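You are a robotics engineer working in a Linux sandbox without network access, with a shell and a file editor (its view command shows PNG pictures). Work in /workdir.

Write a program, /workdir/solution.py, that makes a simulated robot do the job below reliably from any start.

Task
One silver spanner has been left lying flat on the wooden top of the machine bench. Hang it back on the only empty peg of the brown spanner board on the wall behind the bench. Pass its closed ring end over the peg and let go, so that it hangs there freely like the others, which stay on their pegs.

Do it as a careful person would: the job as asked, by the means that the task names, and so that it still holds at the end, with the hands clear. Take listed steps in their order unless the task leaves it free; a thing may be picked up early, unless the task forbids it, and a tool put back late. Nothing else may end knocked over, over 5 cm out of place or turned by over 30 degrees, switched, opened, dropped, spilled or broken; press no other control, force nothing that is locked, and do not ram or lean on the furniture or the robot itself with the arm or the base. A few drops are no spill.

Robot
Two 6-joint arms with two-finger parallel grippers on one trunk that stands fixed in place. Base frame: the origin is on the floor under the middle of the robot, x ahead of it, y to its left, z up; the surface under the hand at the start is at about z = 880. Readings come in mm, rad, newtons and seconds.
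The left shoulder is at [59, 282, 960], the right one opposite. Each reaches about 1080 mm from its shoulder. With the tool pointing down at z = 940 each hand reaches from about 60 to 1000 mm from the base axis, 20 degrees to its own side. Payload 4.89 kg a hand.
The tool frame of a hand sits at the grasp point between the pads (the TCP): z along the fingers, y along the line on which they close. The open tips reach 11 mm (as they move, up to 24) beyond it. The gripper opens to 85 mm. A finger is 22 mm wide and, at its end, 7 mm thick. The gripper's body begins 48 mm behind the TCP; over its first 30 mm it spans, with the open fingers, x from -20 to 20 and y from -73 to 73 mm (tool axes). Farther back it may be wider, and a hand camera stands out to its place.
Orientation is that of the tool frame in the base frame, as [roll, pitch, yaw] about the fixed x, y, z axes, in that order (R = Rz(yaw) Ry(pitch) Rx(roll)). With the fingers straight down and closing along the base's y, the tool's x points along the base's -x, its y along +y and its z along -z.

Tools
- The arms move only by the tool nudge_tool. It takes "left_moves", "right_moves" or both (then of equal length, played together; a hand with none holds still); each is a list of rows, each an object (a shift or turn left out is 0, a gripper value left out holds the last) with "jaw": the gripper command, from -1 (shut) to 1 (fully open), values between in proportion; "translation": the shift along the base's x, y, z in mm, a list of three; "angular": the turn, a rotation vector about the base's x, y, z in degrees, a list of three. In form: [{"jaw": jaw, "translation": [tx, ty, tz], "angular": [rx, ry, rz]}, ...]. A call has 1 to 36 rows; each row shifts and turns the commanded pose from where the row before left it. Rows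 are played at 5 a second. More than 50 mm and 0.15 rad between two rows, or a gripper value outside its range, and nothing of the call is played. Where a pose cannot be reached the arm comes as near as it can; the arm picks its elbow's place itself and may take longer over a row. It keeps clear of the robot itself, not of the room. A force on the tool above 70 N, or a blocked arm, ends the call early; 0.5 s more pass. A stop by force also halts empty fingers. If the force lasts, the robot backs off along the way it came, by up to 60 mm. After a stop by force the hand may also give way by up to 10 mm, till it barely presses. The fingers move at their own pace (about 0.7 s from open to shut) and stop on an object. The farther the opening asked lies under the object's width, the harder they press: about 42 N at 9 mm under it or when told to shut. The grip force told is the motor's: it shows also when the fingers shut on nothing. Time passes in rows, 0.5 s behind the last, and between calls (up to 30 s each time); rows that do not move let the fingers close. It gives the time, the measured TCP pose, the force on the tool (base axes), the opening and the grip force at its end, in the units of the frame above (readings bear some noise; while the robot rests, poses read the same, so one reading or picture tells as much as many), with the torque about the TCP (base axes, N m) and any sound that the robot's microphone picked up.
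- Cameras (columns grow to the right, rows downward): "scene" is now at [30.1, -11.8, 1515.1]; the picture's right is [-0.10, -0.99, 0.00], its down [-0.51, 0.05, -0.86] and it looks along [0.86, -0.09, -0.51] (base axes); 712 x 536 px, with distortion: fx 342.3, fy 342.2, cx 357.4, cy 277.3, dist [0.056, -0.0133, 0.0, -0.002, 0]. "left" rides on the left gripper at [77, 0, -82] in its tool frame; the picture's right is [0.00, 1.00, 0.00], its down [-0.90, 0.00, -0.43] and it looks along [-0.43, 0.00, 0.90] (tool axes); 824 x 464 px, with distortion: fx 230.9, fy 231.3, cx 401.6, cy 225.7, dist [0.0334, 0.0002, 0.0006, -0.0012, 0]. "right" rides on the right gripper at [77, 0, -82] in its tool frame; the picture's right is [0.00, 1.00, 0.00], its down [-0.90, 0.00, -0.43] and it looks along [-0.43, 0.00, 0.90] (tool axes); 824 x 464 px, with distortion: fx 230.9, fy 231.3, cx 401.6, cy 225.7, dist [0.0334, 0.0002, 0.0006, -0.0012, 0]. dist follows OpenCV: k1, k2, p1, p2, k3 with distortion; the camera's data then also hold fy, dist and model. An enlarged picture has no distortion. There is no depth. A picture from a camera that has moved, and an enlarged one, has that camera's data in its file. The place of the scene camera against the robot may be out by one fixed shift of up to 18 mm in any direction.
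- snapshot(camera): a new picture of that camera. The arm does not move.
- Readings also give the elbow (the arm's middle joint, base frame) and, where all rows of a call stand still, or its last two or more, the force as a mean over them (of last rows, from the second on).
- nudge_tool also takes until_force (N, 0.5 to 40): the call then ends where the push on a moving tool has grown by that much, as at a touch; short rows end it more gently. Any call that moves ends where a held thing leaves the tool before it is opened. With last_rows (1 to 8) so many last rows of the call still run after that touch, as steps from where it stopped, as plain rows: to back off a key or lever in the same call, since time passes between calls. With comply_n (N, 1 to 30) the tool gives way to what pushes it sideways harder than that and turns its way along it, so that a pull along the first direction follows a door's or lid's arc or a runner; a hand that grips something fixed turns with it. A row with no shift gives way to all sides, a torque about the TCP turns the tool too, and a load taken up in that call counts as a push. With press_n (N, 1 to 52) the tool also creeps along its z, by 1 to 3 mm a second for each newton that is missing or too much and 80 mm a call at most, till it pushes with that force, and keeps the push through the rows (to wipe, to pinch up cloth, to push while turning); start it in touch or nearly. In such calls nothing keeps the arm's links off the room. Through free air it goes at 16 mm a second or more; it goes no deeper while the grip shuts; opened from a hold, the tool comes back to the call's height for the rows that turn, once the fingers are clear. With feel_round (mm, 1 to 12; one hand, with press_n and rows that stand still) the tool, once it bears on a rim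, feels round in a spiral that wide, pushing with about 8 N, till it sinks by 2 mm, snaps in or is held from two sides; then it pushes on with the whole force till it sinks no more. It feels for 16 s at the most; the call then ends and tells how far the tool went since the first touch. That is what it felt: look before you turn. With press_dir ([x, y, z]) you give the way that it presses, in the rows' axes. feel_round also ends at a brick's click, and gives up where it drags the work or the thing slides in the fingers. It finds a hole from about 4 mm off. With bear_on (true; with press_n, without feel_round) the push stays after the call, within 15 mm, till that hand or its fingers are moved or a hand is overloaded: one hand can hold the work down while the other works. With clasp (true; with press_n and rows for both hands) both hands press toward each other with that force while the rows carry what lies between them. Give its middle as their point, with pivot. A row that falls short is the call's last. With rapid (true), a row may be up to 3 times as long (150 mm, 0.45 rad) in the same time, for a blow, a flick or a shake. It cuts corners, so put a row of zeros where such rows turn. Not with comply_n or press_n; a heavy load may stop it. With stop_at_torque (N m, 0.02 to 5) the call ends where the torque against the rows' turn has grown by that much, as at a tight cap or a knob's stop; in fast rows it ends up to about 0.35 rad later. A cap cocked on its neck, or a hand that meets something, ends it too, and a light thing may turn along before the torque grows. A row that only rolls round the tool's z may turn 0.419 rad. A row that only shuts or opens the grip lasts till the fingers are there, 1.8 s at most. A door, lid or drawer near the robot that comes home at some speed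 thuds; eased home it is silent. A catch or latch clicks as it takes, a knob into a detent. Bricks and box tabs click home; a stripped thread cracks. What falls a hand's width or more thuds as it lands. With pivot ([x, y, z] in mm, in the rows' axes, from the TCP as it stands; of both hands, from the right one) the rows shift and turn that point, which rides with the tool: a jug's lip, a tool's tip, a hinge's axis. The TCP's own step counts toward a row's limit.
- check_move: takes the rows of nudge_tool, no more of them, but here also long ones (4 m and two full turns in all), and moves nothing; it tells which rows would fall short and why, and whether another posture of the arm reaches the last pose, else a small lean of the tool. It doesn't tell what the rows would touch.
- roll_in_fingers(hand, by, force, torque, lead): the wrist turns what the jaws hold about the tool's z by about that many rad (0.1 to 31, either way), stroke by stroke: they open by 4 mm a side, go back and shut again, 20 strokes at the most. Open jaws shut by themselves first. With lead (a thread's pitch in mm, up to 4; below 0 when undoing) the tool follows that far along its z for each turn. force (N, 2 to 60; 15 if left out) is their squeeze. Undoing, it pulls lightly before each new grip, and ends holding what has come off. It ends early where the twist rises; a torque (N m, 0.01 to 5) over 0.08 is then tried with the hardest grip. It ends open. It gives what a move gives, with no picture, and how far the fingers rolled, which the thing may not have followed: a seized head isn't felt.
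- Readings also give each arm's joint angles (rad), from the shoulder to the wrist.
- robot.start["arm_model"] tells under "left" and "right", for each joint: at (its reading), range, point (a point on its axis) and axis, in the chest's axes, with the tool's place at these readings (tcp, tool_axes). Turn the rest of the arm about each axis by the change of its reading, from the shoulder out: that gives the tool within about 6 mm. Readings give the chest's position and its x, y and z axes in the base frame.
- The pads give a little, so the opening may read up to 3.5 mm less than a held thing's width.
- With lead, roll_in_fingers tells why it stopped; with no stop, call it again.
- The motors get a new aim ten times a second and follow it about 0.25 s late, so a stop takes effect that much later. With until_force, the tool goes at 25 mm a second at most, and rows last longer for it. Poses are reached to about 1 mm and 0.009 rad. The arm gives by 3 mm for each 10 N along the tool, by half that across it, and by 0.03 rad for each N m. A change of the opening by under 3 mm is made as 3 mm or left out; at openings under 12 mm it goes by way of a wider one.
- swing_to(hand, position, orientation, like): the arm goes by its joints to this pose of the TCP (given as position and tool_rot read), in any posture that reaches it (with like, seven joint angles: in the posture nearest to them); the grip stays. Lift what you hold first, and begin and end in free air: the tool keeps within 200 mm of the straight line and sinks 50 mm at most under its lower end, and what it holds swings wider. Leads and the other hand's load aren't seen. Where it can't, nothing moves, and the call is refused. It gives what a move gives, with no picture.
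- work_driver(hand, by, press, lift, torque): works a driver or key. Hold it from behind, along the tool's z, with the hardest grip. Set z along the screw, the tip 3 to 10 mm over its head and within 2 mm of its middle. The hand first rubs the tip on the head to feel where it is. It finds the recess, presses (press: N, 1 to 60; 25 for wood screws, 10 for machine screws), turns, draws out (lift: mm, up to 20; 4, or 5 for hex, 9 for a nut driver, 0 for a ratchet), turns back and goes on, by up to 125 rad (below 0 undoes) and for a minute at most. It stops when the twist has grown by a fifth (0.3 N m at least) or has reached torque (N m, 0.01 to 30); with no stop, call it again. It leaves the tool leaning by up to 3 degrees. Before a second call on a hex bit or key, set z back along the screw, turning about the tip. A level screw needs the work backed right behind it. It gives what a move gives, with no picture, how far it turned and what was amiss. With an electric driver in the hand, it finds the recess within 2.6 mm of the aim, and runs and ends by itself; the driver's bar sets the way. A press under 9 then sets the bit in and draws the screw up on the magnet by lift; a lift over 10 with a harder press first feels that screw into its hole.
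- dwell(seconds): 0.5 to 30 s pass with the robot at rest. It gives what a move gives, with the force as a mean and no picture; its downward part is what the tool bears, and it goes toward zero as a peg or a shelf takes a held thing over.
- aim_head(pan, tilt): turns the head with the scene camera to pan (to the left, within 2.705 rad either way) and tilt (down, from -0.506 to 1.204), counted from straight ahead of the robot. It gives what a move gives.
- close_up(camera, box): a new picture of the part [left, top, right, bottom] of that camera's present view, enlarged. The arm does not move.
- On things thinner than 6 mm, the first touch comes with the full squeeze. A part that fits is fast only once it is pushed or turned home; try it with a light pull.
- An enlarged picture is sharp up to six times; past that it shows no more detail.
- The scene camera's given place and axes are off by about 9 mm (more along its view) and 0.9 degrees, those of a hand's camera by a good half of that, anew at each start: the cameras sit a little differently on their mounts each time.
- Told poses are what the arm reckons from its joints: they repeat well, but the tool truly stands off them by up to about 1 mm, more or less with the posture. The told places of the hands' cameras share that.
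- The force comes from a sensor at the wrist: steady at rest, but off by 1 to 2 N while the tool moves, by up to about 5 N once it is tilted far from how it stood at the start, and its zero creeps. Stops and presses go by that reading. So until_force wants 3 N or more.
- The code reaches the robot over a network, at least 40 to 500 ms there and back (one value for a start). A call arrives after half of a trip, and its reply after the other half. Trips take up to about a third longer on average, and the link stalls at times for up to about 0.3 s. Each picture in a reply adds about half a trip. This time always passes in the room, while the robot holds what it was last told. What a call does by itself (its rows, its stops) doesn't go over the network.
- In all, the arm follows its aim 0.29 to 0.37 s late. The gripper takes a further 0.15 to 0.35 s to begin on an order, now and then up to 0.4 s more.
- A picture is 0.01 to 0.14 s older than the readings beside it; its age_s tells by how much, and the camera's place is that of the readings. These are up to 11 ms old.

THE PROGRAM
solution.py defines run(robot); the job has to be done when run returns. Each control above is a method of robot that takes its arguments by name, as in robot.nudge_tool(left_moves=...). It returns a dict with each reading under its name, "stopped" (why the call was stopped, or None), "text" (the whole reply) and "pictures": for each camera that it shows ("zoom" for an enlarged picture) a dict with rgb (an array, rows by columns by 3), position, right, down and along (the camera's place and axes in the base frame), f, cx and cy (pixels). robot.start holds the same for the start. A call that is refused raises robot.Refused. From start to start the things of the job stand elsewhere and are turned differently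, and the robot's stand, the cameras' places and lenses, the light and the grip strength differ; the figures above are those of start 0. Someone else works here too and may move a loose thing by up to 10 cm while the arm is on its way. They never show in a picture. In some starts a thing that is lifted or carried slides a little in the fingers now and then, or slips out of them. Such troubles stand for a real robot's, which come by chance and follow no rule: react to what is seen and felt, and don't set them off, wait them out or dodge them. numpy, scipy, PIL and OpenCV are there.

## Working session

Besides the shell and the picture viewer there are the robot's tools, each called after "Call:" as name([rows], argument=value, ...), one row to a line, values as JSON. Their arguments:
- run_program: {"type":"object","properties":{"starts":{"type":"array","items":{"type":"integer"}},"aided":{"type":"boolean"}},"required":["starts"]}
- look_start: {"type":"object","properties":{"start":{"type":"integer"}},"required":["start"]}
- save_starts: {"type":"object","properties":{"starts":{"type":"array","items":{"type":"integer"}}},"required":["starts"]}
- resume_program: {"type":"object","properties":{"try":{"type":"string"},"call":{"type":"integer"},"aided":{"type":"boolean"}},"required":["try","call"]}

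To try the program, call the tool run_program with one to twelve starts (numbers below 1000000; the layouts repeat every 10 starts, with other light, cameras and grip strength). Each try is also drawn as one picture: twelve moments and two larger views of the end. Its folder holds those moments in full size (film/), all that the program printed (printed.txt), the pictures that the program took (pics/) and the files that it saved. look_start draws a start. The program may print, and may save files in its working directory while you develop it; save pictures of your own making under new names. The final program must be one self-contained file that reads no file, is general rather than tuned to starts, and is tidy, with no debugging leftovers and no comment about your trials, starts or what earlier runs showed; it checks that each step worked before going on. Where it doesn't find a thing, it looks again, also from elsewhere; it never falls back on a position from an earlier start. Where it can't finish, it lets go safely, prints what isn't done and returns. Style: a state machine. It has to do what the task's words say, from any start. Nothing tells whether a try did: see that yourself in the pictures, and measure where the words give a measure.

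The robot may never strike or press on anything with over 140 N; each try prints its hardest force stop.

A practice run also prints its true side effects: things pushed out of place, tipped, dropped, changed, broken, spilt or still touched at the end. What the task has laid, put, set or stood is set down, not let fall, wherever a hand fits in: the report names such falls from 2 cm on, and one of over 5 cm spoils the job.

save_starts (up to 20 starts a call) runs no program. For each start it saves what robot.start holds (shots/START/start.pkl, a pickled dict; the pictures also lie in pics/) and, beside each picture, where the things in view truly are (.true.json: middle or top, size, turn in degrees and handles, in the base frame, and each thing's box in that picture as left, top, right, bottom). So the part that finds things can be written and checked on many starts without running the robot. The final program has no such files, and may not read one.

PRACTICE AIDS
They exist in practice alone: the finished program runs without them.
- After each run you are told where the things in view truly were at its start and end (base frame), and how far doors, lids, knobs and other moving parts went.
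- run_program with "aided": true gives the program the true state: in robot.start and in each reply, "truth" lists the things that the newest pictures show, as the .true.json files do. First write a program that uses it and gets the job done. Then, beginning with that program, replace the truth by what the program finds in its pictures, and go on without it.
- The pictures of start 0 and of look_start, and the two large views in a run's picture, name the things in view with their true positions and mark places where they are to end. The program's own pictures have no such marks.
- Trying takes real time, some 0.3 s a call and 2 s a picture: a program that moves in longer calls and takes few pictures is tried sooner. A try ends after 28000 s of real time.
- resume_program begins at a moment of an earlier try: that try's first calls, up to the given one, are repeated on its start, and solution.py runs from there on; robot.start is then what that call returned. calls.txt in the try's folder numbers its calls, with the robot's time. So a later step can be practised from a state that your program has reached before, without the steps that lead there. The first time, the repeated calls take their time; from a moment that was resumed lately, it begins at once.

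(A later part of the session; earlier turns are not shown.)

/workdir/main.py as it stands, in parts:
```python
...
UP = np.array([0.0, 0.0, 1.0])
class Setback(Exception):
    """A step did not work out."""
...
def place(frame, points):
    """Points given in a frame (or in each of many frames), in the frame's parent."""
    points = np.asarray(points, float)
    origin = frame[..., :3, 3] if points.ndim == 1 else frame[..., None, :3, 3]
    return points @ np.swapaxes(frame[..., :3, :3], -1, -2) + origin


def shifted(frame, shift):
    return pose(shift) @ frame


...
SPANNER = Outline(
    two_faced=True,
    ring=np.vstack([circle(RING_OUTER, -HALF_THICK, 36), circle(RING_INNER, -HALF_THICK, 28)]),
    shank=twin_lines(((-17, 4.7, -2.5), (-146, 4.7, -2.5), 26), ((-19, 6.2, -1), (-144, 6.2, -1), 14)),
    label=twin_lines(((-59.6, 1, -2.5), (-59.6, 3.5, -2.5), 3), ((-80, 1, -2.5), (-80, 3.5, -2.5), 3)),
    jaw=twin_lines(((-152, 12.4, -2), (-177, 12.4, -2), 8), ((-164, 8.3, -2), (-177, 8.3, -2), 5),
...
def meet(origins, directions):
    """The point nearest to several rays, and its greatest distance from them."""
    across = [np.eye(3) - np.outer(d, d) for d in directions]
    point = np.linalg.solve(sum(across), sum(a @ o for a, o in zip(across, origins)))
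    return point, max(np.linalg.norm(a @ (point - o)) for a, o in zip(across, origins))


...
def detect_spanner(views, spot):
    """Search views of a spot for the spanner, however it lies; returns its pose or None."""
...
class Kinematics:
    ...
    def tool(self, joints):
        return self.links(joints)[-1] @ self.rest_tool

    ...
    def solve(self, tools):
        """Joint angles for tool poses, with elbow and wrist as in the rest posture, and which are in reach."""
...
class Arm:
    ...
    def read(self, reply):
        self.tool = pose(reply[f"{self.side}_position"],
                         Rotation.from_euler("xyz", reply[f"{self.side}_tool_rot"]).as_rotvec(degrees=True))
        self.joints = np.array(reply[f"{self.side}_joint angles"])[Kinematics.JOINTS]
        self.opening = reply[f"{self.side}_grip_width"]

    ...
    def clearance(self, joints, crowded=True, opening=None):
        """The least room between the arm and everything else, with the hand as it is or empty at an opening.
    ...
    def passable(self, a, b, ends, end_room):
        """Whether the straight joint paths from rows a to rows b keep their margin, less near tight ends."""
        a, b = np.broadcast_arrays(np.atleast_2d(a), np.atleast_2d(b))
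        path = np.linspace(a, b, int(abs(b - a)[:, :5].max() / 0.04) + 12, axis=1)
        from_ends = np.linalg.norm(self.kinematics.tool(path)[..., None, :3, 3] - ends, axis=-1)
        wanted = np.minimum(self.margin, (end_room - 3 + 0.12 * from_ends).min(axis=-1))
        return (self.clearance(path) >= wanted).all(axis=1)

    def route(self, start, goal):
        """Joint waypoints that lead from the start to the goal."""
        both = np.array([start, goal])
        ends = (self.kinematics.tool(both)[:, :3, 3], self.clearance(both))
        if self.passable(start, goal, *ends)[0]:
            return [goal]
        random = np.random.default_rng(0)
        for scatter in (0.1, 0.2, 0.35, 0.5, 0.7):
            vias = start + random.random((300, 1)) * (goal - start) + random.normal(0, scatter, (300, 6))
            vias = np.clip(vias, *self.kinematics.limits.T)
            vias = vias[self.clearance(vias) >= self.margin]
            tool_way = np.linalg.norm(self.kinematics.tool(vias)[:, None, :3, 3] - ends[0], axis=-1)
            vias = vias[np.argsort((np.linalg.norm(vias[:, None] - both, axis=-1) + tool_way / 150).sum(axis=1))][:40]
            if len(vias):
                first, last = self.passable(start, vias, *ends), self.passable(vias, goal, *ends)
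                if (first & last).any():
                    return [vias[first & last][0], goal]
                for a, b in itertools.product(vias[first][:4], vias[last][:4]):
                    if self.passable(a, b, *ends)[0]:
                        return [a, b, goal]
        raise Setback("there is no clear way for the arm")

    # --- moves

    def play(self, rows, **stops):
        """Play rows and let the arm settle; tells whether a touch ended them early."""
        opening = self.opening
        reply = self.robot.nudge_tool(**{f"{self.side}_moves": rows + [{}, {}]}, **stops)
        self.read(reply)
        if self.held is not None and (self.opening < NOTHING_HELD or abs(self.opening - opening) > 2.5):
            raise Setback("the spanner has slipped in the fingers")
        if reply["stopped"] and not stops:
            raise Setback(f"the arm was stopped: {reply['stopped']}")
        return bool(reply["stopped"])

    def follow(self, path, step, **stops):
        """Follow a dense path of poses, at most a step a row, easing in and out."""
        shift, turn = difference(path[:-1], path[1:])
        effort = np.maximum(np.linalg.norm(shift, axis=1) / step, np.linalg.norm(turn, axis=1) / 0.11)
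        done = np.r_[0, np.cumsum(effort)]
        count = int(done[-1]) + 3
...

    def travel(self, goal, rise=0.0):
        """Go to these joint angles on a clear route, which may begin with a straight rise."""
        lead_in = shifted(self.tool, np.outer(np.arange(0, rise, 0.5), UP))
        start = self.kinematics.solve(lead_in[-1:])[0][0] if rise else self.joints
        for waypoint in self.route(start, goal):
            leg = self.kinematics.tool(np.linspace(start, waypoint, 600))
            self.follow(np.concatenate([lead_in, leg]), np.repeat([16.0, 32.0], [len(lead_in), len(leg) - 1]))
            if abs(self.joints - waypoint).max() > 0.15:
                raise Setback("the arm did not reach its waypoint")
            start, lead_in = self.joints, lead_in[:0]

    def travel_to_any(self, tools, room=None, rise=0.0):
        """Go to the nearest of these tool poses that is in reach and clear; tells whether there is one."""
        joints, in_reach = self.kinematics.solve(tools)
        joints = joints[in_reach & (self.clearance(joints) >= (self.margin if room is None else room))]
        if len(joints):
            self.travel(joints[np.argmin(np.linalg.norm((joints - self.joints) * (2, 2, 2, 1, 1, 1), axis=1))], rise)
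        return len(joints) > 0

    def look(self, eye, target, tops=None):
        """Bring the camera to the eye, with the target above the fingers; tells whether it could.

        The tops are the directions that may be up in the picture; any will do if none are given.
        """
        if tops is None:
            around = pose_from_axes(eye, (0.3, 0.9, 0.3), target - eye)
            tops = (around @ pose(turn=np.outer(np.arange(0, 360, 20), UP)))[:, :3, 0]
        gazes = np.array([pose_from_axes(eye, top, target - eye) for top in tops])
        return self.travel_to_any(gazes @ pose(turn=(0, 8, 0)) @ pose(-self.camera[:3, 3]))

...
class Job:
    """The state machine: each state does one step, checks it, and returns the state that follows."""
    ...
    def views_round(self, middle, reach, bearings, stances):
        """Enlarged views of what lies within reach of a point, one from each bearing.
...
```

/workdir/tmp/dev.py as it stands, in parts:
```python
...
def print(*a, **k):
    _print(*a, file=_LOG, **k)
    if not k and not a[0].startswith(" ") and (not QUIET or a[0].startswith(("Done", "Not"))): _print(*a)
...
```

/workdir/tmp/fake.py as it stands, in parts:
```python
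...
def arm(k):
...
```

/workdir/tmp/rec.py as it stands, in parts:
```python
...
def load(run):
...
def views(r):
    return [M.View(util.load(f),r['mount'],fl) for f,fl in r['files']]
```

```bash
cd /workdir && cat tmp/dev.py tmp/stress.py tmp/mk.sh tmp/show.sh tmp/rec.py tmp/allspots.py; for r in 020_start5 020_start7; do echo == $r; grep -n -i "setback\|no clear\|waypoint" runs/$r/log.txt runs/$r/printed.txt | head -20; done
```

```text
# ======================= development only
import time as _time, functools as _ft
_LOG = open("log.txt", "w", buffering=1)
QUIET = False
_print = print
def print(*a, **k):
    _print(*a, file=_LOG, **k)
    if not k and not a[0].startswith(" ") and (not QUIET or a[0].startswith(("Done", "Not"))): _print(*a)
np.set_printoptions(suppress=True, linewidth=200, precision=2)
def _log(cls, name, show):
    f = getattr(cls, name) if cls else globals()[name]
    @_ft.wraps(f)
    def g(*a, **k):
        t = _time.process_time()
        r = f(*a, **k)
        m = show(r, *a)
        if m is not None: print("   ", name, m, "(%.1fs)" % (_time.process_time() - t))
        return r
    setattr(cls, name, g) if cls else globals().__setitem__(name, g)
def _deg(p): return np.degrees(difference(np.eye(4), p)[1]).round(1)
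def _sp(s): return None if s is None else f"{place(s, SPANNER_MIDDLE).round(1)} x{s[:3,0].round(2)} roll {np.degrees(np.arcsin(s[2,1])):.0f}"
def _state(name):
    f = getattr(Job, name)
    @_ft.wraps(f)
    def g(self):
        print(name.upper(), end=" ")
        return f(self)
    setattr(Job, name, g)
for _n in "start_search inspect reach_down take lift drag lay_down carry aim thread release verify recover finish".split(): _state(_n)
_log(Arm, "calibrate", lambda r, a: f"{r} {a.mount[:3,3].round(1)} {_deg(a.mount)}")
_log(Job, "read_board", lambda r, j: f"{j.bench[:2,3].round(1)} {_deg(j.bench)[2]} peg {j.peg}")
_log(None, "detect_spanner", lambda r, v, s: f"{len(v)} {s.round()} -> {_sp(r)} " + ("" if r is None else str(np.array(list(SPANNER.clarity(v, r).values())))))
_log(None, "at_rest", lambda r, v, s: f"{len(v)} {_sp(s)} {np.array(list(SPANNER.clarity(v, s).values()))}")
_log(None, "plan_grasp", lambda r, a, *x: f"bench {a.bench[:2,3].round(1)} " + ("None" if r is None else f"{r.held[:3,3].round(1)} {_deg(r.held)} {r.opening:.1f}"))
_log(None, "plan_drag", lambda r, *x: "None" if r is None else f"{r.tool[:3,3].round()} z{r.tool[:3,2].round(2)} x{r.tool[:3,0].round(2)} {r.shift.round()}")
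_log(None, "meet", lambda r, *x: f"{r[0].round(1)} {r[1]:.2f}")
_log(Job, "recover", lambda r, j: None if j.hung else f"tool {j.arm.tool[:3,3].round()} w {j.arm.opening} last {None if j.last_seen is None else j.last_seen.round()}")
_log(Arm, "route", lambda r, a, *x: None if a.held is None else " ".join(f"{a.kinematics.tool(q)[:3,3].round()} z{a.kinematics.tool(q)[2,2]:.2f}" for q in r))
_log(Job, "measure_held", lambda r, j: f"{r:.1f} {j.arm.held[:3,3].round(1)} {_deg(j.arm.held)}")
import pickle as _pk
_REC, _truth = [], {}
def _dump(kind, views, **k):
    _REC.append(dict(kind=kind, views=[(v.pose, v.finger_line) for v in views], truth=_truth.get("s"), **k))
    _pk.dump(_REC, open("rec.pkl", "wb"))
_vr = Job.views_round
def _views_round(self, middle, reach, *a):
    views = _vr(self, middle, reach, *a)
    _dump("round", views, middle=middle, reach=reach, guess=self.spanner, bench=self.bench, mount=self.arm.mount,
          wood=self.wood_warmth, peg_tip=self.peg_tip, failures=list(self.failures))
    return views
Job.views_round = _views_round

# forced drops, to practise the recovery
_rng = None
QUIET = True
Job.MOST_VISITS = 16
_plan = {"left": 3, "at": None}
_play = Arm.play
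def _dropping_play(self, rows, **stops):
    if self.held is not None and _plan["at"] is not None and not stops:
        if _plan["at"] < len(rows):
            i = _plan["at"]; _plan["at"] = None; _plan["left"] -= 1
            rows = [dict(r) for r in rows[:i + 3]] + [{} for _ in range(9)]
            rows[i]["jaw"] = -0.25; rows[i + 5]["jaw"] = -1
            print("    FORCED DROP at row", i)
        else:
            _plan["at"] -= len(rows)
    return _play(self, rows, **stops)
Arm.play = _dropping_play
_take = Job.take
@_ft.wraps(_take)
def _t(self):
    r = _take(self)
    _plan["at"] = int(_rng.integers(*WHEN)) if _plan["left"] > 0 else None
    return r
Job.take = _t
_log(Job, "inspect", lambda r, j: f"TRUE {_truth.get('s')}")
_log(Job, "search", lambda r, j: None if j.spanner is not None else f"TRUE {_truth.get('s')}")
def run(robot):
    global _rng
    _rng = np.random.default_rng(int(robot.start["pictures"]["scene"]["rgb"].sum()) + SEED)
    class W:
        def __getattr__(s, n):
            f = getattr(robot, n)
            if n != "close_up": return f
            def g(**k):
                r = f(**k)
                t = r.get("truth") or []
                for x in (t["things"] if isinstance(t, dict) else t):
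                    if x["name"] == "spanner" and x["centre"][2] < 1300: _truth["s"] = [x.get(q) for q in ("centre", "yaw", "tilt", "foot_top_z")]
                return r
            return g
    Job(W()).run()
#!/bin/bash
# mk.sh SEED FROM TO DROPS
cd /workdir; (cat main.py tmp/dev.py; echo "SEED=$1; WHEN=($2,$3)"; sed "s/\"left\": 3/\"left\": $4/" tmp/stress.py) > solution.py; python3 -c "import solution"; rm -f log.txt
#!/bin/bash
for d in "$@"; do echo "== $d"; grep -v "come_down\|calibrate \|read_board \|meet\|-> None" /workdir/runs/$d/log.txt | sed 's/([0-9.]*s)//; s/  */ /g' | cut -c1-170; done
import sys, pickle, glob, json, numpy as np
sys.path.insert(0,'/workdir')
import main as M, util
np.set_printoptions(suppress=True, linewidth=200, precision=2)
def load(run):
    d=f'/workdir/runs/{run}'
    recs=pickle.load(open(d+'/rec.pkl','rb'))
    files=sorted(glob.glob(d+'/pics/*_zoom.json'), key=lambda f:int(f.split('/')[-1].split('_')[0]))
    js=[json.load(open(f)) for f in files]
    P=np.array([M.pose_from_axes(j['position'],j['right'],j['along']) for j in js]); at=0
    for r in recs:
        r['files']=[]
        for p,fl in r['views']:
            e=abs((P@r['mount']-p)[:,:3]*(100,100,100,1)).max(axis=(1,2)); e[:at]=1e9
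            i=int(np.argmax(e<0.3)) if (e<0.3).any() else None
            if i is None: continue
            at=i+1; r['files'].append((files[i][:-5],fl))
    return recs
def views(r):
    return [M.View(util.load(f),r['mount'],fl) for f,fl in r['files']]

def _search(self):
    for rnd in (0, 1):
        for spot in place(self.bench, SEARCH_SPOTS):
            self.views_round(spot, 190, np.array([60, 180, 300]) + 40 * rnd, ((110, 370), (60, 400), (110, 480), (20, 440), (-200, 400)))
    return self.finish
Job.search = _search
== 020_start5
runs/020_start5/log.txt:3:START_SEARCH _search: there is no clear way for the arm
runs/020_start5/log.txt:5:START_SEARCH _search: there is no clear way for the arm
runs/020_start5/log.txt:7:START_SEARCH _search: there is no clear way for the arm
runs/020_start5/log.txt:9:START_SEARCH _search: there is no clear way for the arm
runs/020_start5/log.txt:11:START_SEARCH _search: there is no clear way for the arm
runs/020_start5/log.txt:13:START_SEARCH _search: there is no clear way for the arm
runs/020_start5/log.txt:15:START_SEARCH _search: there is no clear way for the arm
runs/020_start5/log.txt:17:START_SEARCH _search: there is no clear way for the arm
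runs/020_start5/log.txt:19:START_SEARCH _search: there is no clear way for the arm
runs/020_start5/log.txt:21:START_SEARCH _search: there is no clear way for the arm
runs/020_start5/log.txt:23:START_SEARCH _search: there is no clear way for the arm
runs/020_start5/log.txt:25:START_SEARCH _search: there is no clear way for the arm
runs/020_start5/log.txt:27:START_SEARCH _search: there is no clear way for the arm
runs/020_start5/log.txt:29:START_SEARCH _search: there is no clear way for the arm
runs/020_start5/log.txt:31:START_SEARCH _search: there is no clear way for the arm
runs/020_start5/log.txt:33:START_SEARCH _search: there is no clear way for the arm
== 020_start7
runs/020_start7/log.txt:3:START_SEARCH _search: there is no clear way for the arm
runs/020_start7/log.txt:5:START_SEARCH _search: there is no clear way for the arm
runs/020_start7/log.txt:7:START_SEARCH _search: there is no clear way for the arm
runs/020_start7/log.txt:9:START_SEARCH _search: there is no clear way for the arm
runs/020_start7/log.txt:11:START_SEARCH _search: there is no clear way for the arm
runs/020_start7/log.txt:13:START_SEARCH _search: there is no clear way for the arm
runs/020_start7/log.txt:15:START_SEARCH _search: there is no clear way for the arm
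runs/020_start7/log.txt:17:START_SEARCH _search: there is no clear way for the arm
runs/020_start7/log.txt:19:START_SEARCH _search: there is no clear way for the arm
runs/020_start7/log.txt:21:START_SEARCH _search: there is no clear way for the arm
runs/020_start7/log.txt:23:START_SEARCH _search: there is no clear way for the arm
runs/020_start7/log.txt:25:START_SEARCH _search: there is no clear way for the arm
runs/020_start7/log.txt:27:START_SEARCH _search: there is no clear way for the arm
runs/020_start7/log.txt:29:START_SEARCH _search: there is no clear way for the arm
runs/020_start7/log.txt:31:START_SEARCH _search: there is no clear way for the arm
runs/020_start7/log.txt:33:START_SEARCH _search: there is no clear way for the arm
```

```bash
cd /workdir && cp main.py solution.py && cp main.py tmp/main_v3.py && cat tmp/fake.py tmp/t_route.py && head -5 runs/020_start5/log.txt && cat util.py
```

```text
import pickle, numpy as np, sys
sys.path.insert(0,'/workdir')
import main as M
np.set_printoptions(suppress=True, linewidth=200, precision=2)
class R:
    def __init__(s,k): s.start=pickle.load(open(f'/workdir/shots/{k}/start.pkl','rb'))
    def dwell(s,seconds): return s.start
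def arm(k):
    b={0:(988,148,0),3:(988,148,0)}.get(k,(988,98,0))
    if k==5:
        tip=np.array([953,-692,0.]); Rz=M.pose(turn=(0,0,-45)); o=tip-M.place(Rz,(-25,-215,0)); b=(o[0],o[1],-45)
    bench=M.pose((b[0],b[1],0),(0,0,b[2]))
    a=M.Arm(R(k),'right',bench); a.margin=25.; a.opening=12.4
    tip=M.place(bench,M.PEG_ROOTS[6]+M.PEG_LENGTH*M.PEG_AXIS)
    return a,bench,tip
import sys; sys.path.insert(0,'/workdir/tmp')
from fake import *
import time
for k,c,yaw in [(0,(331,-11),33),(2,(368,-50),90),(3,(373,0),90),(5,(732,-378),45),(6,(366,-62),-74),(8,(493,-50),90),(9,(397,-63),76),(1,(788,-162),0)]:
  for flip in (0,180):
    a,bench,tip=arm(k)
    h=np.radians(yaw+90+flip)
    sp=M.pose_from_axes((*c,883.5),(np.cos(h),np.sin(h),0),-M.UP)@M.pose(-M.SPANNER_MIDDLE)
    held=M.pose((84,0,20.7)); tool=sp@np.linalg.inv(held); a.held=held
    q,ok=a.kinematics.solve(M.shifted(tool,125*M.UP)[None]); a.joints=q[0]
    hang=M.plan_hanging(a,tip,held); ring=M.place(hang,held[:3,3]); pre=M.shifted(hang,tip+60*bench[:3,:3]@M.PEG_AXIS-ring)
    turns=M.grid((-13,13),(0,),(0,-15,-30)); up=(bench@M.pose(M.TURNING_SPOTS[:,None],turns*M.UP)@M.pose(turn=turns*(1,0,0))@M.UPRIGHT).reshape(-1,4,4)
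    for hh in (int(sys.argv[1]),410):
        j,ok=a.kinematics.solve(M.shifted(up,hh*M.UP)); j=j[ok&(a.clearance(j)>=25)]
        if len(j): break
    u=j[np.argmin(np.linalg.norm((j-a.joints)*(2,2,2,1,1,1),axis=1))]
    a.joints=u; hang=M.plan_hanging(a,tip,held); ring=M.place(hang,held[:3,3]); pre=M.shifted(hang,tip+60*bench[:3,:3]@M.PEG_AXIS-ring)
    g,ok2=a.kinematics.solve(pre[None])
    t=time.time()
    r=a.route(q[0],u); r2=a.route(u,g[0])
    f=lambda r:' '.join(f"{M.place(np.linalg.inv(bench),a.kinematics.tool(w)[:3,3]).round()} {a.kinematics.tool(w)[2,2]:.1f}" for w in r)
    print(k,flip,len(j),'q6 %.1f %.1f %.1f'%(q[0][5],u[5],g[0][5]),f(r),'|',f(r2[:-1]),'%.1f'%(time.time()-t))
    calibrate True [1.5 0.  1.6] [ 0.4  0.3 -0.2] (1.1s)
    read_board [1124.1 -558.1] -44.7 peg 6 (0.3s)
START_SEARCH _search: there is no clear way for the arm
RECOVER     recover tool [ 918. -474. 1190.] w 85.3 last None (0.0s)
START_SEARCH _search: there is no clear way for the arm
import numpy as np, cv2, json
def load(path):
    path=path[:-4] if path.endswith('.png') else path
    p=json.load(open(path+'.json'))
    for k in ('position','right','down','along'): p[k]=np.array(p[k],float)
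    p['rgb']=cv2.imread(path+'.png')[:,:,::-1].copy()
    return p
def project(p,X):
    d=np.asarray(X,float)-p['position']; z=d@p['along']
    x=d@p['right']/z; y=d@p['down']/z
    if p.get('dist') is not None:
        k1,k2,p1,p2,k3=p['dist']; r2=x*x+y*y; g=1+k1*r2+k2*r2*r2+k3*r2**3
        x,y=x*g+2*p1*x*y+p2*(r2+2*x*x), y*g+p1*(r2+2*y*y)+2*p2*x*y
    return np.stack([p['cx']+p['f']*x,p['cy']+p.get('fy',p['f'])*y],-1)
def ray(p,u,v):
    x=(u-p['cx'])/p['f']; y=(v-p['cy'])/p.get('fy',p['f'])
    if p.get('dist') is not None:
        x,y=cv2.undistortPoints(np.array([[[x,y]]],float),np.eye(3),np.array(p['dist'],float))[0,0]
    d=p['along']+x*p['right']+y*p['down']; return d/np.linalg.norm(d)
def tri(obs):
    A=np.zeros((3,3)); b=np.zeros(3)
    for p,u,v in obs:
        d=ray(p,u,v); M=np.eye(3)-np.outer(d,d); A+=M; b+=M@p['position']
    return np.linalg.solve(A,b)
def onplane(p,u,v,n,c):
    d=ray(p,u,v); n=np.array(n,float); return p['position']+d*(c-n@p['position'])/(n@d)
def rectify(p,o,ex,ey,w,h,res):
    I,J=np.meshgrid(np.arange(w),np.arange(h))
    X=np.array(o,float)+I[...,None]*res*np.array(ex,float)+J[...,None]*res*np.array(ey,float)
    uv=project(p,X).astype(np.float32)
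    return cv2.remap(p['rgb'],uv[...,0],uv[...,1],cv2.INTER_LINEAR)
def save(f,im): cv2.imwrite(f,np.ascontiguousarray(im[:,:,::-1]))
```

Call:
run_program(starts=[100,108])

```text
start 100: the program ran to its end; ended at 157 s after 61 calls; force stops 0; side effects: none; picture: runs/021_start100/film.png
truly, at the start (base frame, mm): spanner middle [331.0, -11.0, 883.0], turned 33.0 degrees; seventh spanner peg top [963.0, -65.0, 1547.0], turned -90.0 degrees; arbor press ram middle [490.0, 130.0, 1175.0], slid to 0.0 (shut 0.0, open 78.0); ultrasonic bath lid middle [538.0, -350.0, 1078.0], turned to -0.0 degrees (shut 0.0, open 100.0); arbor press lever middle [612.0, 62.0, 1342.0], turned to 0.0 degrees (shut 0.0, open 124.0); ultrasonic start button middle [432.0, -360.0, 935.0], slid to -0.0 (shut 0.0, open 5.0); ultrasonic timer dial middle [429.0, -295.0, 920.0], turned to 0.0 degrees (shut 0.0, open 60.0); ultrasonic bath switch middle [424.0, -230.0, 919.0], turned to -25.0 degrees (shut -25.0, open 25.0); drill quill middle [510.0, 630.0, 1253.0], slid to -0.0 (shut 0.0, open 70.0); drill guard middle [445.0, 630.0, 1215.0], turned to 0.0 degrees (shut 0.0, open 110.0); cream case bearing middle [598.0, -70.0, 958.0], slid to 0.0 (shut 0.0, open 10.0); drilled mounting plate middle [480.0, 430.0, 886.0], turned 78.0 degrees; crankcase half middle [598.0, -70.0, 917.0], turned 90.0 degrees; greasy bearing middle [350.0, -450.0, 885.0], turned 90.0 degrees; shop rag middle [728.0, 392.0, 881.0], its own corners [[827.0, 288.0, 881.0], [833.0, 486.0, 881.0], [634.0, 492.0, 881.0], [628.0, 295.0, 881.0]], 100% lying open
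truly, at the end (base frame, mm): spanner middle [960.0, -64.0, 1455.0], turned -83.0 degrees; seventh spanner peg top [963.0, -65.0, 1547.0], turned -90.0 degrees; arbor press ram middle [490.0, 130.0, 1175.0], slid to 0.0 (shut 0.0, open 78.0); ultrasonic bath lid middle [538.0, -350.0, 1078.0], turned to -0.0 degrees (shut 0.0, open 100.0); arbor press lever middle [612.0, 62.0, 1342.0], turned to 0.0 degrees (shut 0.0, open 124.0); ultrasonic start button middle [432.0, -360.0, 935.0], slid to -0.0 (shut 0.0, open 5.0); ultrasonic timer dial middle [429.0, -295.0, 920.0], turned to 0.0 degrees (shut 0.0, open 60.0); ultrasonic bath switch middle [424.0, -230.0, 919.0], turned to -25.0 degrees (shut -25.0, open 25.0); drill quill middle [510.0, 630.0, 1253.0], slid to -0.0 (shut 0.0, open 70.0); cream case bearing middle [598.0, -70.0, 958.0], slid to 0.0 (shut 0.0, open 10.0); drill guard middle [445.0, 630.0, 1215.0], turned to 0.0 degrees (shut 0.0, open 110.0); drilled mounting plate middle [480.0, 430.0, 886.0], turned 78.0 degrees; crankcase half middle [598.0, -70.0, 917.0], turned 90.0 degrees; greasy bearing middle [350.0, -450.0, 885.0], turned 90.0 degrees; shop rag middle [728.0, 392.0, 881.0], its own corners [[827.0, 288.0, 881.0], [833.0, 486.0, 881.0], [634.0, 492.0, 881.0], [628.0, 295.0, 881.0]], 100% lying open
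truly, parts that move: arbor press ram slides from 0 (shut) to 78 (open) mm: 0 at the start, 0 to 0 on the way, 0 at the end; ultrasonic bath lid turns from 0 (shut) to 100 (open) degrees: -0 at the start, -0 to -0 on the way, -0 at the end; arbor press lever turns from 0 (shut) to 124 (open) degrees: 0 at the start, 0 to 0 on the way, 0 at the end; ultrasonic start button slides from 0 (shut) to 5 (open) mm: -0 at the start, -0 to -0 on the way, -0 at the end; ultrasonic timer dial turns from 0 (shut) to 60 (open) degrees: 0 at the start, 0 to 0 on the way, 0 at the end; ultrasonic bath switch turns from -25 (shut) to 25 (open) degrees: -25 at the start, -25 to -25 on the way, -25 at the end; drill quill slides from 0 (shut) to 70 (open) mm: -0 at the start, -0 to -0 on the way, -0 at the end; drill guard turns from 0 (shut) to 110 (open) degrees: 0 at the start, 0 to 0 on the way, 0 at the end
Done: the spanner hangs on its peg.

start 108: the program ran to its end; ended at 175 s after 58 calls; force stops 0; side effects: none; picture: runs/021_start108/film.png
truly, at the start (base frame, mm): spanner middle [493.0, -50.0, 883.0], turned 90.0 degrees; seventh spanner peg top [963.0, -115.0, 1547.0], turned -90.0 degrees; ultrasonic bath lid middle [538.0, -400.0, 1078.0], turned to -0.0 degrees (shut 0.0, open 100.0); arbor press ram middle [490.0, 80.0, 1175.0], slid to 0.0 (shut 0.0, open 78.0); drill quill middle [510.0, 580.0, 1253.0], slid to -0.0 (shut 0.0, open 70.0); drill guard middle [445.0, 580.0, 1215.0], turned to 0.0 degrees (shut 0.0, open 110.0); arbor press lever middle [612.0, 12.0, 1342.0], turned to 0.0 degrees (shut 0.0, open 124.0); cream case bearing middle [549.0, -120.0, 958.0], slid to 0.0 (shut 0.0, open 10.0); ultrasonic bath switch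 middle [424.0, -280.0, 919.0], turned to -25.0 degrees (shut -25.0, open 25.0); drill feed lever middle [529.0, 495.0, 1475.0], turned to -0.0 degrees (shut 0.0, open 100.0); ultrasonic timer dial middle [429.0, -345.0, 920.0], turned to 0.0 degrees (shut 0.0, open 60.0); ultrasonic start button middle [432.0, -410.0, 935.0], slid to -0.0 (shut 0.0, open 5.0); drilled mounting plate middle [480.0, 380.0, 886.0], turned 78.0 degrees; crankcase half middle [549.0, -120.0, 917.0], turned 90.0 degrees; shop rag middle [728.0, 342.0, 881.0], its own corners [[827.0, 238.0, 881.0], [833.0, 436.0, 881.0], [634.0, 442.0, 881.0], [628.0, 245.0, 881.0]], 100% lying open; greasy bearing middle [350.0, -500.0, 885.0], turned 90.0 degrees
truly, at the end (base frame, mm): spanner middle [961.0, -115.0, 1455.0], turned -91.0 degrees; seventh spanner peg top [963.0, -115.0, 1547.0], turned -90.0 degrees; ultrasonic bath lid middle [538.0, -400.0, 1078.0], turned to -0.0 degrees (shut 0.0, open 100.0); arbor press ram middle [490.0, 80.0, 1175.0], slid to 0.0 (shut 0.0, open 78.0); drill quill middle [510.0, 580.0, 1253.0], slid to -0.0 (shut 0.0, open 70.0); drill guard middle [445.0, 580.0, 1215.0], turned to 0.0 degrees (shut 0.0, open 110.0); arbor press lever middle [612.0, 12.0, 1342.0], turned to 0.0 degrees (shut 0.0, open 124.0); cream case bearing middle [549.0, -120.0, 958.0], slid to 0.0 (shut 0.0, open 10.0); ultrasonic bath switch middle [424.0, -280.0, 919.0], turned to -25.0 degrees (shut -25.0, open 25.0); drill feed lever middle [529.0, 495.0, 1475.0], turned to -0.0 degrees (shut 0.0, open 100.0); ultrasonic timer dial middle [429.0, -345.0, 920.0], turned to 0.0 degrees (shut 0.0, open 60.0); ultrasonic start button middle [432.0, -410.0, 935.0], slid to -0.0 (shut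 0.0, open 5.0); drilled mounting plate middle [480.0, 380.0, 886.0], turned 78.0 degrees; crankcase half middle [549.0, -120.0, 917.0], turned 90.0 degrees; shop rag middle [728.0, 342.0, 881.0], its own corners [[827.0, 238.0, 881.0], [833.0, 436.0, 881.0], [634.0, 442.0, 881.0], [628.0, 245.0, 881.0]], 100% lying open; greasy bearing middle [350.0, -500.0, 885.0], turned 90.0 degrees
truly, parts that move: ultrasonic bath lid turns from 0 (shut) to 100 (open) degrees: -0 at the start, -0 to -0 on the way, -0 at the end; arbor press ram slides from 0 (shut) to 78 (open) mm: 0 at the start, 0 to 0 on the way, 0 at the end; drill quill slides from 0 (shut) to 70 (open) mm: -0 at the start, -0 to -0 on the way, -0 at the end; drill guard turns from 0 (shut) to 110 (open) degrees: 0 at the start, 0 to 0 on the way, 0 at the end; arbor press lever turns from 0 (shut) to 124 (open) degrees: 0 at the start, 0 to 0 on the way, 0 at the end; cream case bearing slides from 0 (shut) to 10 (open) mm: 0 at the start, 0 to 0 on the way, 0 at the end; ultrasonic bath switch turns from -25 (shut) to 25 (open) degrees: -25 at the start, -25 to -25 on the way, -25 at the end; drill feed lever turns from 0 (shut) to 100 (open) degrees: -0 at the start, -0 to -0 on the way, -0 at the end
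Done: the spanner hangs on its peg.
```

```bash
cd /workdir && head -6 runs/020_start7/log.txt; awk '/RECOVER/{print}' runs/020_start7/log.txt | sort | uniq -c; awk '/RECOVER/{print}' runs/020_start5/log.txt | sort | uniq -c; grep -n "waypoint" -B6 -A3 runs/018_start5/log.txt | cut -c1-200; python3 - <<'E'
import sys; sys.path.insert(0,'tmp')
from fake import *
a,b,t=arm(7)
print(a.kinematics.limits, a.kinematics.rest)
E
```

```text
    calibrate True [ 1.3  2.2 -1.1] [-0.5 -0.2  0.1] (0.9s)
    read_board [989.7  99.6] -0.2 peg 6 (0.3s)
START_SEARCH _search: there is no clear way for the arm
RECOVER     recover tool [ 794.   13. 1186.] w 85.3 last None (0.0s)
START_SEARCH _search: there is no clear way for the arm
RECOVER     recover tool [ 794.   13. 1187.] w 85.3 last None (0.0s)
      1 FINISH RECOVER     recover tool [ 794.   14. 1187.] w 85.3 last None (0.0s)
      1 RECOVER     recover tool [ 793.   12. 1187.] w 85.3 last None (0.0s)
      3 RECOVER     recover tool [ 793.   13. 1186.] w 85.3 last None (0.0s)
      2 RECOVER     recover tool [ 793.   13. 1187.] w 85.3 last None (0.0s)
      2 RECOVER     recover tool [ 794.   12. 1186.] w 85.3 last None (0.0s)
      1 RECOVER     recover tool [ 794.   13. 1186.] w 85.3 last None (0.0s)
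      6 RECOVER     recover tool [ 794.   13. 1187.] w 85.3 last None (0.0s)
      1 RECOVER     recover tool [ 794.   14. 1187.] w 85.3 last None (0.0s)
      1 FINISH RECOVER     recover tool [ 918. -473. 1190.] w 85.3 last None (0.0s)
      4 RECOVER     recover tool [ 918. -473. 1190.] w 85.3 last None (0.0s)
      5 RECOVER     recover tool [ 918. -473. 1191.] w 85.3 last None (0.0s)
      6 RECOVER     recover tool [ 918. -474. 1190.] w 85.3 last None (0.0s)
      1 RECOVER     recover tool [ 919. -473. 1190.] w 85.3 last None (0.0s)
113-    detect_spanner 3 [ 453. -598. 1086.] -> [ 417.6 -491.7 1098.2] x[-0.62 -0.71  0.33] roll -70 [0.49 0.6  0.27 0.58] (8.0s)
114-INSPECT     face_up [ 420.  -489.3 1098.8] x[-0.63 -0.71  0.33] roll 64 (0.0s)
115-    plan_drag [ 443. -463. 1117.] z[ 0.  0. -1.] x[0.95 0.32 0.  ] [-39.  22.   0.] (1.4s)
116-    inspect TRUE [[801.0, -836.0, 893.0], 63.0, 90, [878.0, 908.0]] (3.1s)
117-DRAG drag: the spanner is no longer where it was seen
118-RECOVER     recover tool [ 444. -463. 1242.] w 0.0 last [ 418. -492. 1098.] (0.0s)
119:START_SEARCH search: the arm did not reach its waypoint
120-RECOVER     recover tool [ 300. -424. 1151.] w 85.3 last [ 418. -492. 1098.] (0.0s)
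121-    detect_spanner 3 [ 453. -598. 1086.] -> [ 349.  -701.  1077.2] x[ 0.76 -0.64  0.11] roll -40 [ 0.26  0.58 -0.3   0.3 ] (7.2s)
122-INSPECT inspect: a closer look shows no spanner there
[[-2.94  2.94]
 [-1.63  1.93]
 [ 0.2   2.84]
 [-1.13  4.74]
 [ 0.35  2.79]
 [-3.03  3.03]] [ 0.01 -0.07  1.41  1.35  1.57  0.01]
```

```bash
cd /workdir && ls runs/018_start5 && grep -n "" runs/018_start5/calls.txt | sed -n 1,12p | cut -c1-260; grep -c "" runs/018_start5/calls.txt; grep -n -i "short\|could not\|reach\|near" runs/018_start5/calls.txt | cut -c1-300 | head
```

```text
calls.txt
film
film.png
log.txt
pics
printed.txt
solution.py
1:1 0.8 s close_up
2:2 2.0 s dwell
3:3 3.7 s nudge_tool
4:4 3.8 s close_up
5:5 9.0 s nudge_tool
6:6 9.1 s close_up
7:7 11.1 s nudge_tool
8:8 15.6 s nudge_tool
9:9 18.9 s nudge_tool
10:10 18.9 s close_up
11:11 22.4 s nudge_tool
12:12 24.6 s nudge_tool
826
```

```bash
cd /workdir && cat > tmp/sim.py <<'E'
"""An ideal offline arm: travel() jumps along the route; no pictures."""
import sys; sys.path.insert(0,'/workdir/tmp')
from fake import *
import time
def job(k):
    a,bench,tip=arm(k); a.opening=85.
    j=M.Job(a.robot); j.arm=a; j.bench=bench; j.peg_tip=tip
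    a.trace=[]
    def follow(path, step, **k):
        q=a.joints
        a.tool=path[-1]; a.joints=a._goal
    orig=a.route
    def travel(goal, rise=0.):
        t=time.time()
        r=a.route(a.joints, goal)
        a.trace.append((a.joints,r,time.time()-t))
        a.joints=goal; a.tool=a.kinematics.tool(goal)
    a.travel=travel
    a.close_up=lambda p: a.tool@a.camera
    return j
if __name__=='__main__':
  for k in (3,5,7):
    j=job(k); a=j.arm
    for rnd in (0,1,2):
        for spot in M.place(j.bench,M.SEARCH_SPOTS):
            try:
                v=j.views_round(spot,190,np.array([60,180,300])+40*rnd,((110,370),(60,400),(110,480),(20,440),(-200,400)))
                print(len(v),end=' ')
            except M.Setback as e:
                print('X',end=' '); print(a.joints, M.place(np.linalg.inv(j.bench),a.tool[:3,3]), a.clearance(a.joints), end=' ')
        print()
    print(k,'routes',len(a.trace),'max t',max(t for *_,t in a.trace), np.bincount([len(r) for _,r,_ in a.trace]))
E
python3 tmp/sim.py
```

```text
3 3 3 1 3 3 3 3 
3 3 3 1 3 3 3 3 
3 3 3 0 3 3 3 3 
3 routes 65 max t 1.2516708374023438 [ 0 54 10  1]
3 3 3 X [-0.32  0.7   0.66  1.73  1.18  1.32] [-204.33  -83.43 1189.79] 65.59928220341118 3 3 3 3 
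3 3 3 X [-0.4   0.78  0.54  1.57  1.05  2.64] [-179.24 -105.67 1177.34] 59.245405348348186 3 3 3 3 
3 3 3 X [-0.29  0.87  0.35  1.53  1.24  1.69] [-195.35  -58.14 1180.2 ] 41.25425893524347 3 3 3 3 
5 routes 66 max t 1.4533827304840088 [ 0 51 11  4]
3 3 3 1 3 3 3 3 
3 3 3 X [0.23 0.78 0.49 1.45 1.07 2.87] [-196.66  -89.71 1187.32] 57.76884223222855 3 3 3 3 
3 3 3 2 X [ 1.05  0.37  1.34  2.26  2.29 -1.33] [-543.97   94.71 1194.74] 36.256708506648714 X [ 1.05  0.37  1.34  2.26  2.29 -1.33] [-543.97   94.71 1194.74] 36.256708506648714 3 3 
7 routes 61 max t 2.1122114658355713 [ 0 51  9  1]
```

```bash
cd /workdir && python3 - <<'E'
s=open('main.py').read()
a=s.index('    def route(self, start, goal):'); b=s.index('    # --- moves\n')
new='''    def route(self, start, goal):
        """Joint waypoints that lead from the start to the goal, or None.

        Clear ways are grown from both ends, through ever more scattered postures, until two of them meet.
        """
        both = np.array([start, goal])
        ends = (self.kinematics.tool(both)[:, :3, 3], self.clearance(both))
        if self.passable(start, goal, *ends)[0]:
            return [goal]
        random, trees = np.random.default_rng(0), ([[start]], [[goal]])
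        for scatter in (0.1, 0.2, 0.35, 0.5) * 3:
            tips = [np.array([way[-1] for way in tree]) for tree in trees]
            a, b = (random.choice(rows, 300) for rows in tips)
            vias = a + random.beta(0.7, 0.7, (300, 1)) * (b - a) + random.normal(0, scatter, (300, 6))
            vias = np.clip(vias, *self.kinematics.limits.T)
            vias = vias[self.clearance(vias) >= self.margin]
            if not len(vias):
                continue
            tool_way = np.linalg.norm(self.kinematics.tool(vias)[:, None, :3, 3] - ends[0], axis=-1)
            detour = (np.linalg.norm(vias[:, None] - both, axis=-1) + tool_way / 150).sum(axis=1)
            vias = vias[np.argsort(detour)][np.unique(np.geomspace(1, len(vias), 60).astype(int)) - 1]
            grown = []
            for tree, rows in zip(trees, tips):
                nearest = np.linalg.norm((vias[:, None] - rows)[..., :5], axis=-1).argmin(axis=1)
                clear = self.passable(rows[nearest], vias, *ends)
                grown.append([tree[i] + [via] if good else None for i, via, good in zip(nearest, vias, clear)])
                tree += [way for way in grown[-1] if way]
            for out, back in zip(*grown):
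                if out and back:
                    return self.shortened(out + back[-2::-1], ends)
        return None

    def shortened(self, waypoints, ends):
        """The waypoints after the first, without those that can be passed by."""
        kept, at = [], 0
        while at < len(waypoints) - 1:
            at += 1 + np.flatnonzero(np.r_[True, self.passable(waypoints[at], waypoints[at + 1:], *ends)[1:]])[-1]
            kept.append(waypoints[at])
        return kept

'''
s=s[:a]+new+s[b:]
old=s[s.index('    def travel(self, goal, rise=0.0):'):s.index('    def look(self, eye, target, tops=None):')]
new='''    def travel(self, goal, rise=0.0):
        """Go to these joint angles, after a straight rise if one is asked; tells whether there is a clear route."""
        lead_in = shifted(self.tool, np.outer(np.arange(0, rise, 0.5), UP))
        start = self.kinematics.solve(lead_in[-1:])[0][0] if rise else self.joints
        route = self.route(start, goal)
        for waypoint in route or ():
            leg = self.kinematics.tool(np.linspace(start, waypoint, 600))
            self.follow(np.concatenate([lead_in, leg]), np.repeat([16.0, 32.0], [len(lead_in), len(leg) - 1]))
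            if abs(self.joints - waypoint).max() > 0.15:
                raise Setback("the arm did not reach its waypoint")
            start, lead_in = self.joints, lead_in[:0]
        return route is not None

    def travel_to_any(self, tools, room=None, rise=0.0):
        """Go to the nearest of these tool poses that is in reach and clear; tells whether there is one."""
        joints, in_reach = self.kinematics.solve(tools)
        joints = joints[in_reach & (self.clearance(joints) >= (self.margin if room is None else room))]
        order = np.argsort(np.linalg.norm((joints - self.joints) * (2, 2, 2, 1, 1, 1), axis=1))
        return any(self.travel(goal, rise) for goal in joints[order[:2]])

'''
s=s.replace(old,new)
open('main.py','w').write(s)
s=open('tmp/sim.py').read()
s=s.replace("""        a.trace.append((a.joints,r,time.time()-t))
        a.joints=goal; a.tool=a.kinematics.tool(goal)
""","""        a.trace.append((a.joints,r or [],time.time()-t))
        if r is None: return False
        a.joints=goal; a.tool=a.kinematics.tool(goal); return True
""")
open('tmp/sim.py','w').write(s)
E
python3 tmp/sim.py; python3 tmp/t_route.py 345
```

```text
3 3 3 1 3 3 3 3 
3 3 3 1 3 3 3 3 
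3 3 3 0 3 3 3 3 
3 routes 65 max t 0.7862191200256348 [ 0 54  8  3]
3 3 3 2 3 3 3 3 
3 3 3 2 3 3 3 3 
3 3 3 2 3 3 3 3 
5 routes 69 max t 0.9329278469085693 [ 0 50 11  4  4]
3 3 3 1 3 3 3 3 
3 3 3 2 3 3 3 3 
3 3 3 2 3 3 3 3 
7 routes 68 max t 1.0555708408355713 [ 0 53 10  2  2  0  1]
0 0 6 q6 1.7 2.9 3.0 [-507. -259. 1170.] -0.8 [-420. -220. 1225.] -0.0 | [-171. -237. 1443.] 0.0 1.3
0 180 6 q6 -1.4 -2.9 -3.0 [-446. -202. 1192.] -0.7 [-420. -220. 1225.] -0.0 | [-233. -225. 1385.] 0.1 0.9
2 0 8 q6 0.6 2.9 3.0 [-427. -226. 1151.] -0.9 [-401. -209. 1283.] -0.4 [-420. -220. 1225.] -0.0 | [-243. -239. 1383.] 0.1 1.2
2 180 8 q6 -2.5 -2.9 -3.0 [-432. -206. 1183.] -0.7 [-420. -220. 1225.] -0.0 | [-242. -225. 1384.] 0.1 0.8
3 0 6 q6 0.7 2.9 3.0 [-382. -260. 1155.] -0.8 [-350. -220. 1225.] 0.0 |  0.9
3 180 6 q6 -2.5 -2.9 -3.0 [-385. -271. 1146.] -0.9 [-350. -220. 1225.] 0.0 |  0.5
5 0 4 q6 0.6 2.9 3.0 [-171. -225. 1163.] -0.5 [-350. -220. 1225.] 0.0 | [-234. -207. 1350.] -0.0 0.8
5 180 4 q6 -2.5 -2.9 -3.0 [-352. -206. 1077.] -1.0 [-350. -220. 1225.] 0.0 |  0.5
6 0 8 q6 -2.8 -2.9 -3.0 [-453. -184. 1193.] -0.6 [-420. -220. 1225.] -0.0 | [-242. -225. 1384.] 0.1 0.8
6 180 8 q6 0.3 2.9 3.0 [-433. -215. 1183.] -0.7 [-420. -220. 1225.] -0.0 | [-243. -239. 1383.] 0.1 0.9
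8 0 8 q6 0.5 2.9 3.0 [-392. -214. 1079.] -1.0 [-350. -260. 1225.] 0.0 | [-191. -250. 1408.] -0.1 0.7
8 180 8 q6 -2.7 -2.9 -3.0 [-440. -218. 1082.] -0.9 [-350. -260. 1225.] 0.0 | [-276. -247. 1262.] -0.0 0.7
9 0 8 q6 0.8 2.9 3.0 [-415. -221. 1183.] -0.7 [-420. -220. 1225.] -0.0 | [-243. -239. 1383.] 0.1 0.8
9 180 8 q6 -2.4 -2.9 -3.0 [-438. -187. 1193.] -0.6 [-420. -220. 1225.] -0.0 | [-242. -225. 1384.] 0.1 0.9
1 0 8 q6 1.7 2.9 3.0 [-235. -257. 1199.] -0.3 [-350. -260. 1225.] -0.0 | [-191. -249. 1408.] -0.1 0.9
1 180 8 q6 -1.4 -2.9 -3.0 [-220. -250. 1179.] -0.5 [-350. -260. 1225.] -0.0 | [-276. -247. 1263.] -0.0 0.9
```

```bash
cd /workdir && cat > tmp/t_fp.py <<'E'
import sys; sys.path.insert(0,'/workdir/tmp')
from rec import *
import os
from multiprocessing import Pool
cv=M.cv2; cv.setNumThreads(1)
def items():
    out=[]
    for run in sorted(os.listdir('runs')):
        if not os.path.exists(f'runs/{run}/rec.pkl'): continue
        try: recs=load(run)
        except Exception as e: print(run,'skip',e); continue
        seen=set()
        for i,r in enumerate(recs):
            if r['reach']!=190 or len(r['files'])<2: continue
            key=(tuple(r['middle'].round()),tuple(np.round(r['views'][0][0][:3,3]/20)),str(r['truth']))
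            if key in seen: continue
            seen.add(key); out.append((run,i,r))
    return out
def cands(x):
    run,i,r=x; v=views(r); fits=[]
    old=M.is_spanner
    def spy(parts): return True
    of=M.SPANNER.fit
    def f(*a):
        o=of(*a); fits.append(o); return o
    M.SPANNER.fit=f
    M.detect_spanner(v,r['middle'])
    M.SPANNER.fit=of
    return run,i,r,fits
if __name__=='__main__':
    it=items(); print(len(it), flush=True)
    with Pool(2) as p: res=p.map(cands,it,chunksize=1)
    pickle.dump(res,open('tmp/fp.pkl','wb'))
E
time timeout 570 python3 tmp/t_fp.py
```

```text
53
real	4m20.985s
user	7m8.924s
sys	1m26.338s
```

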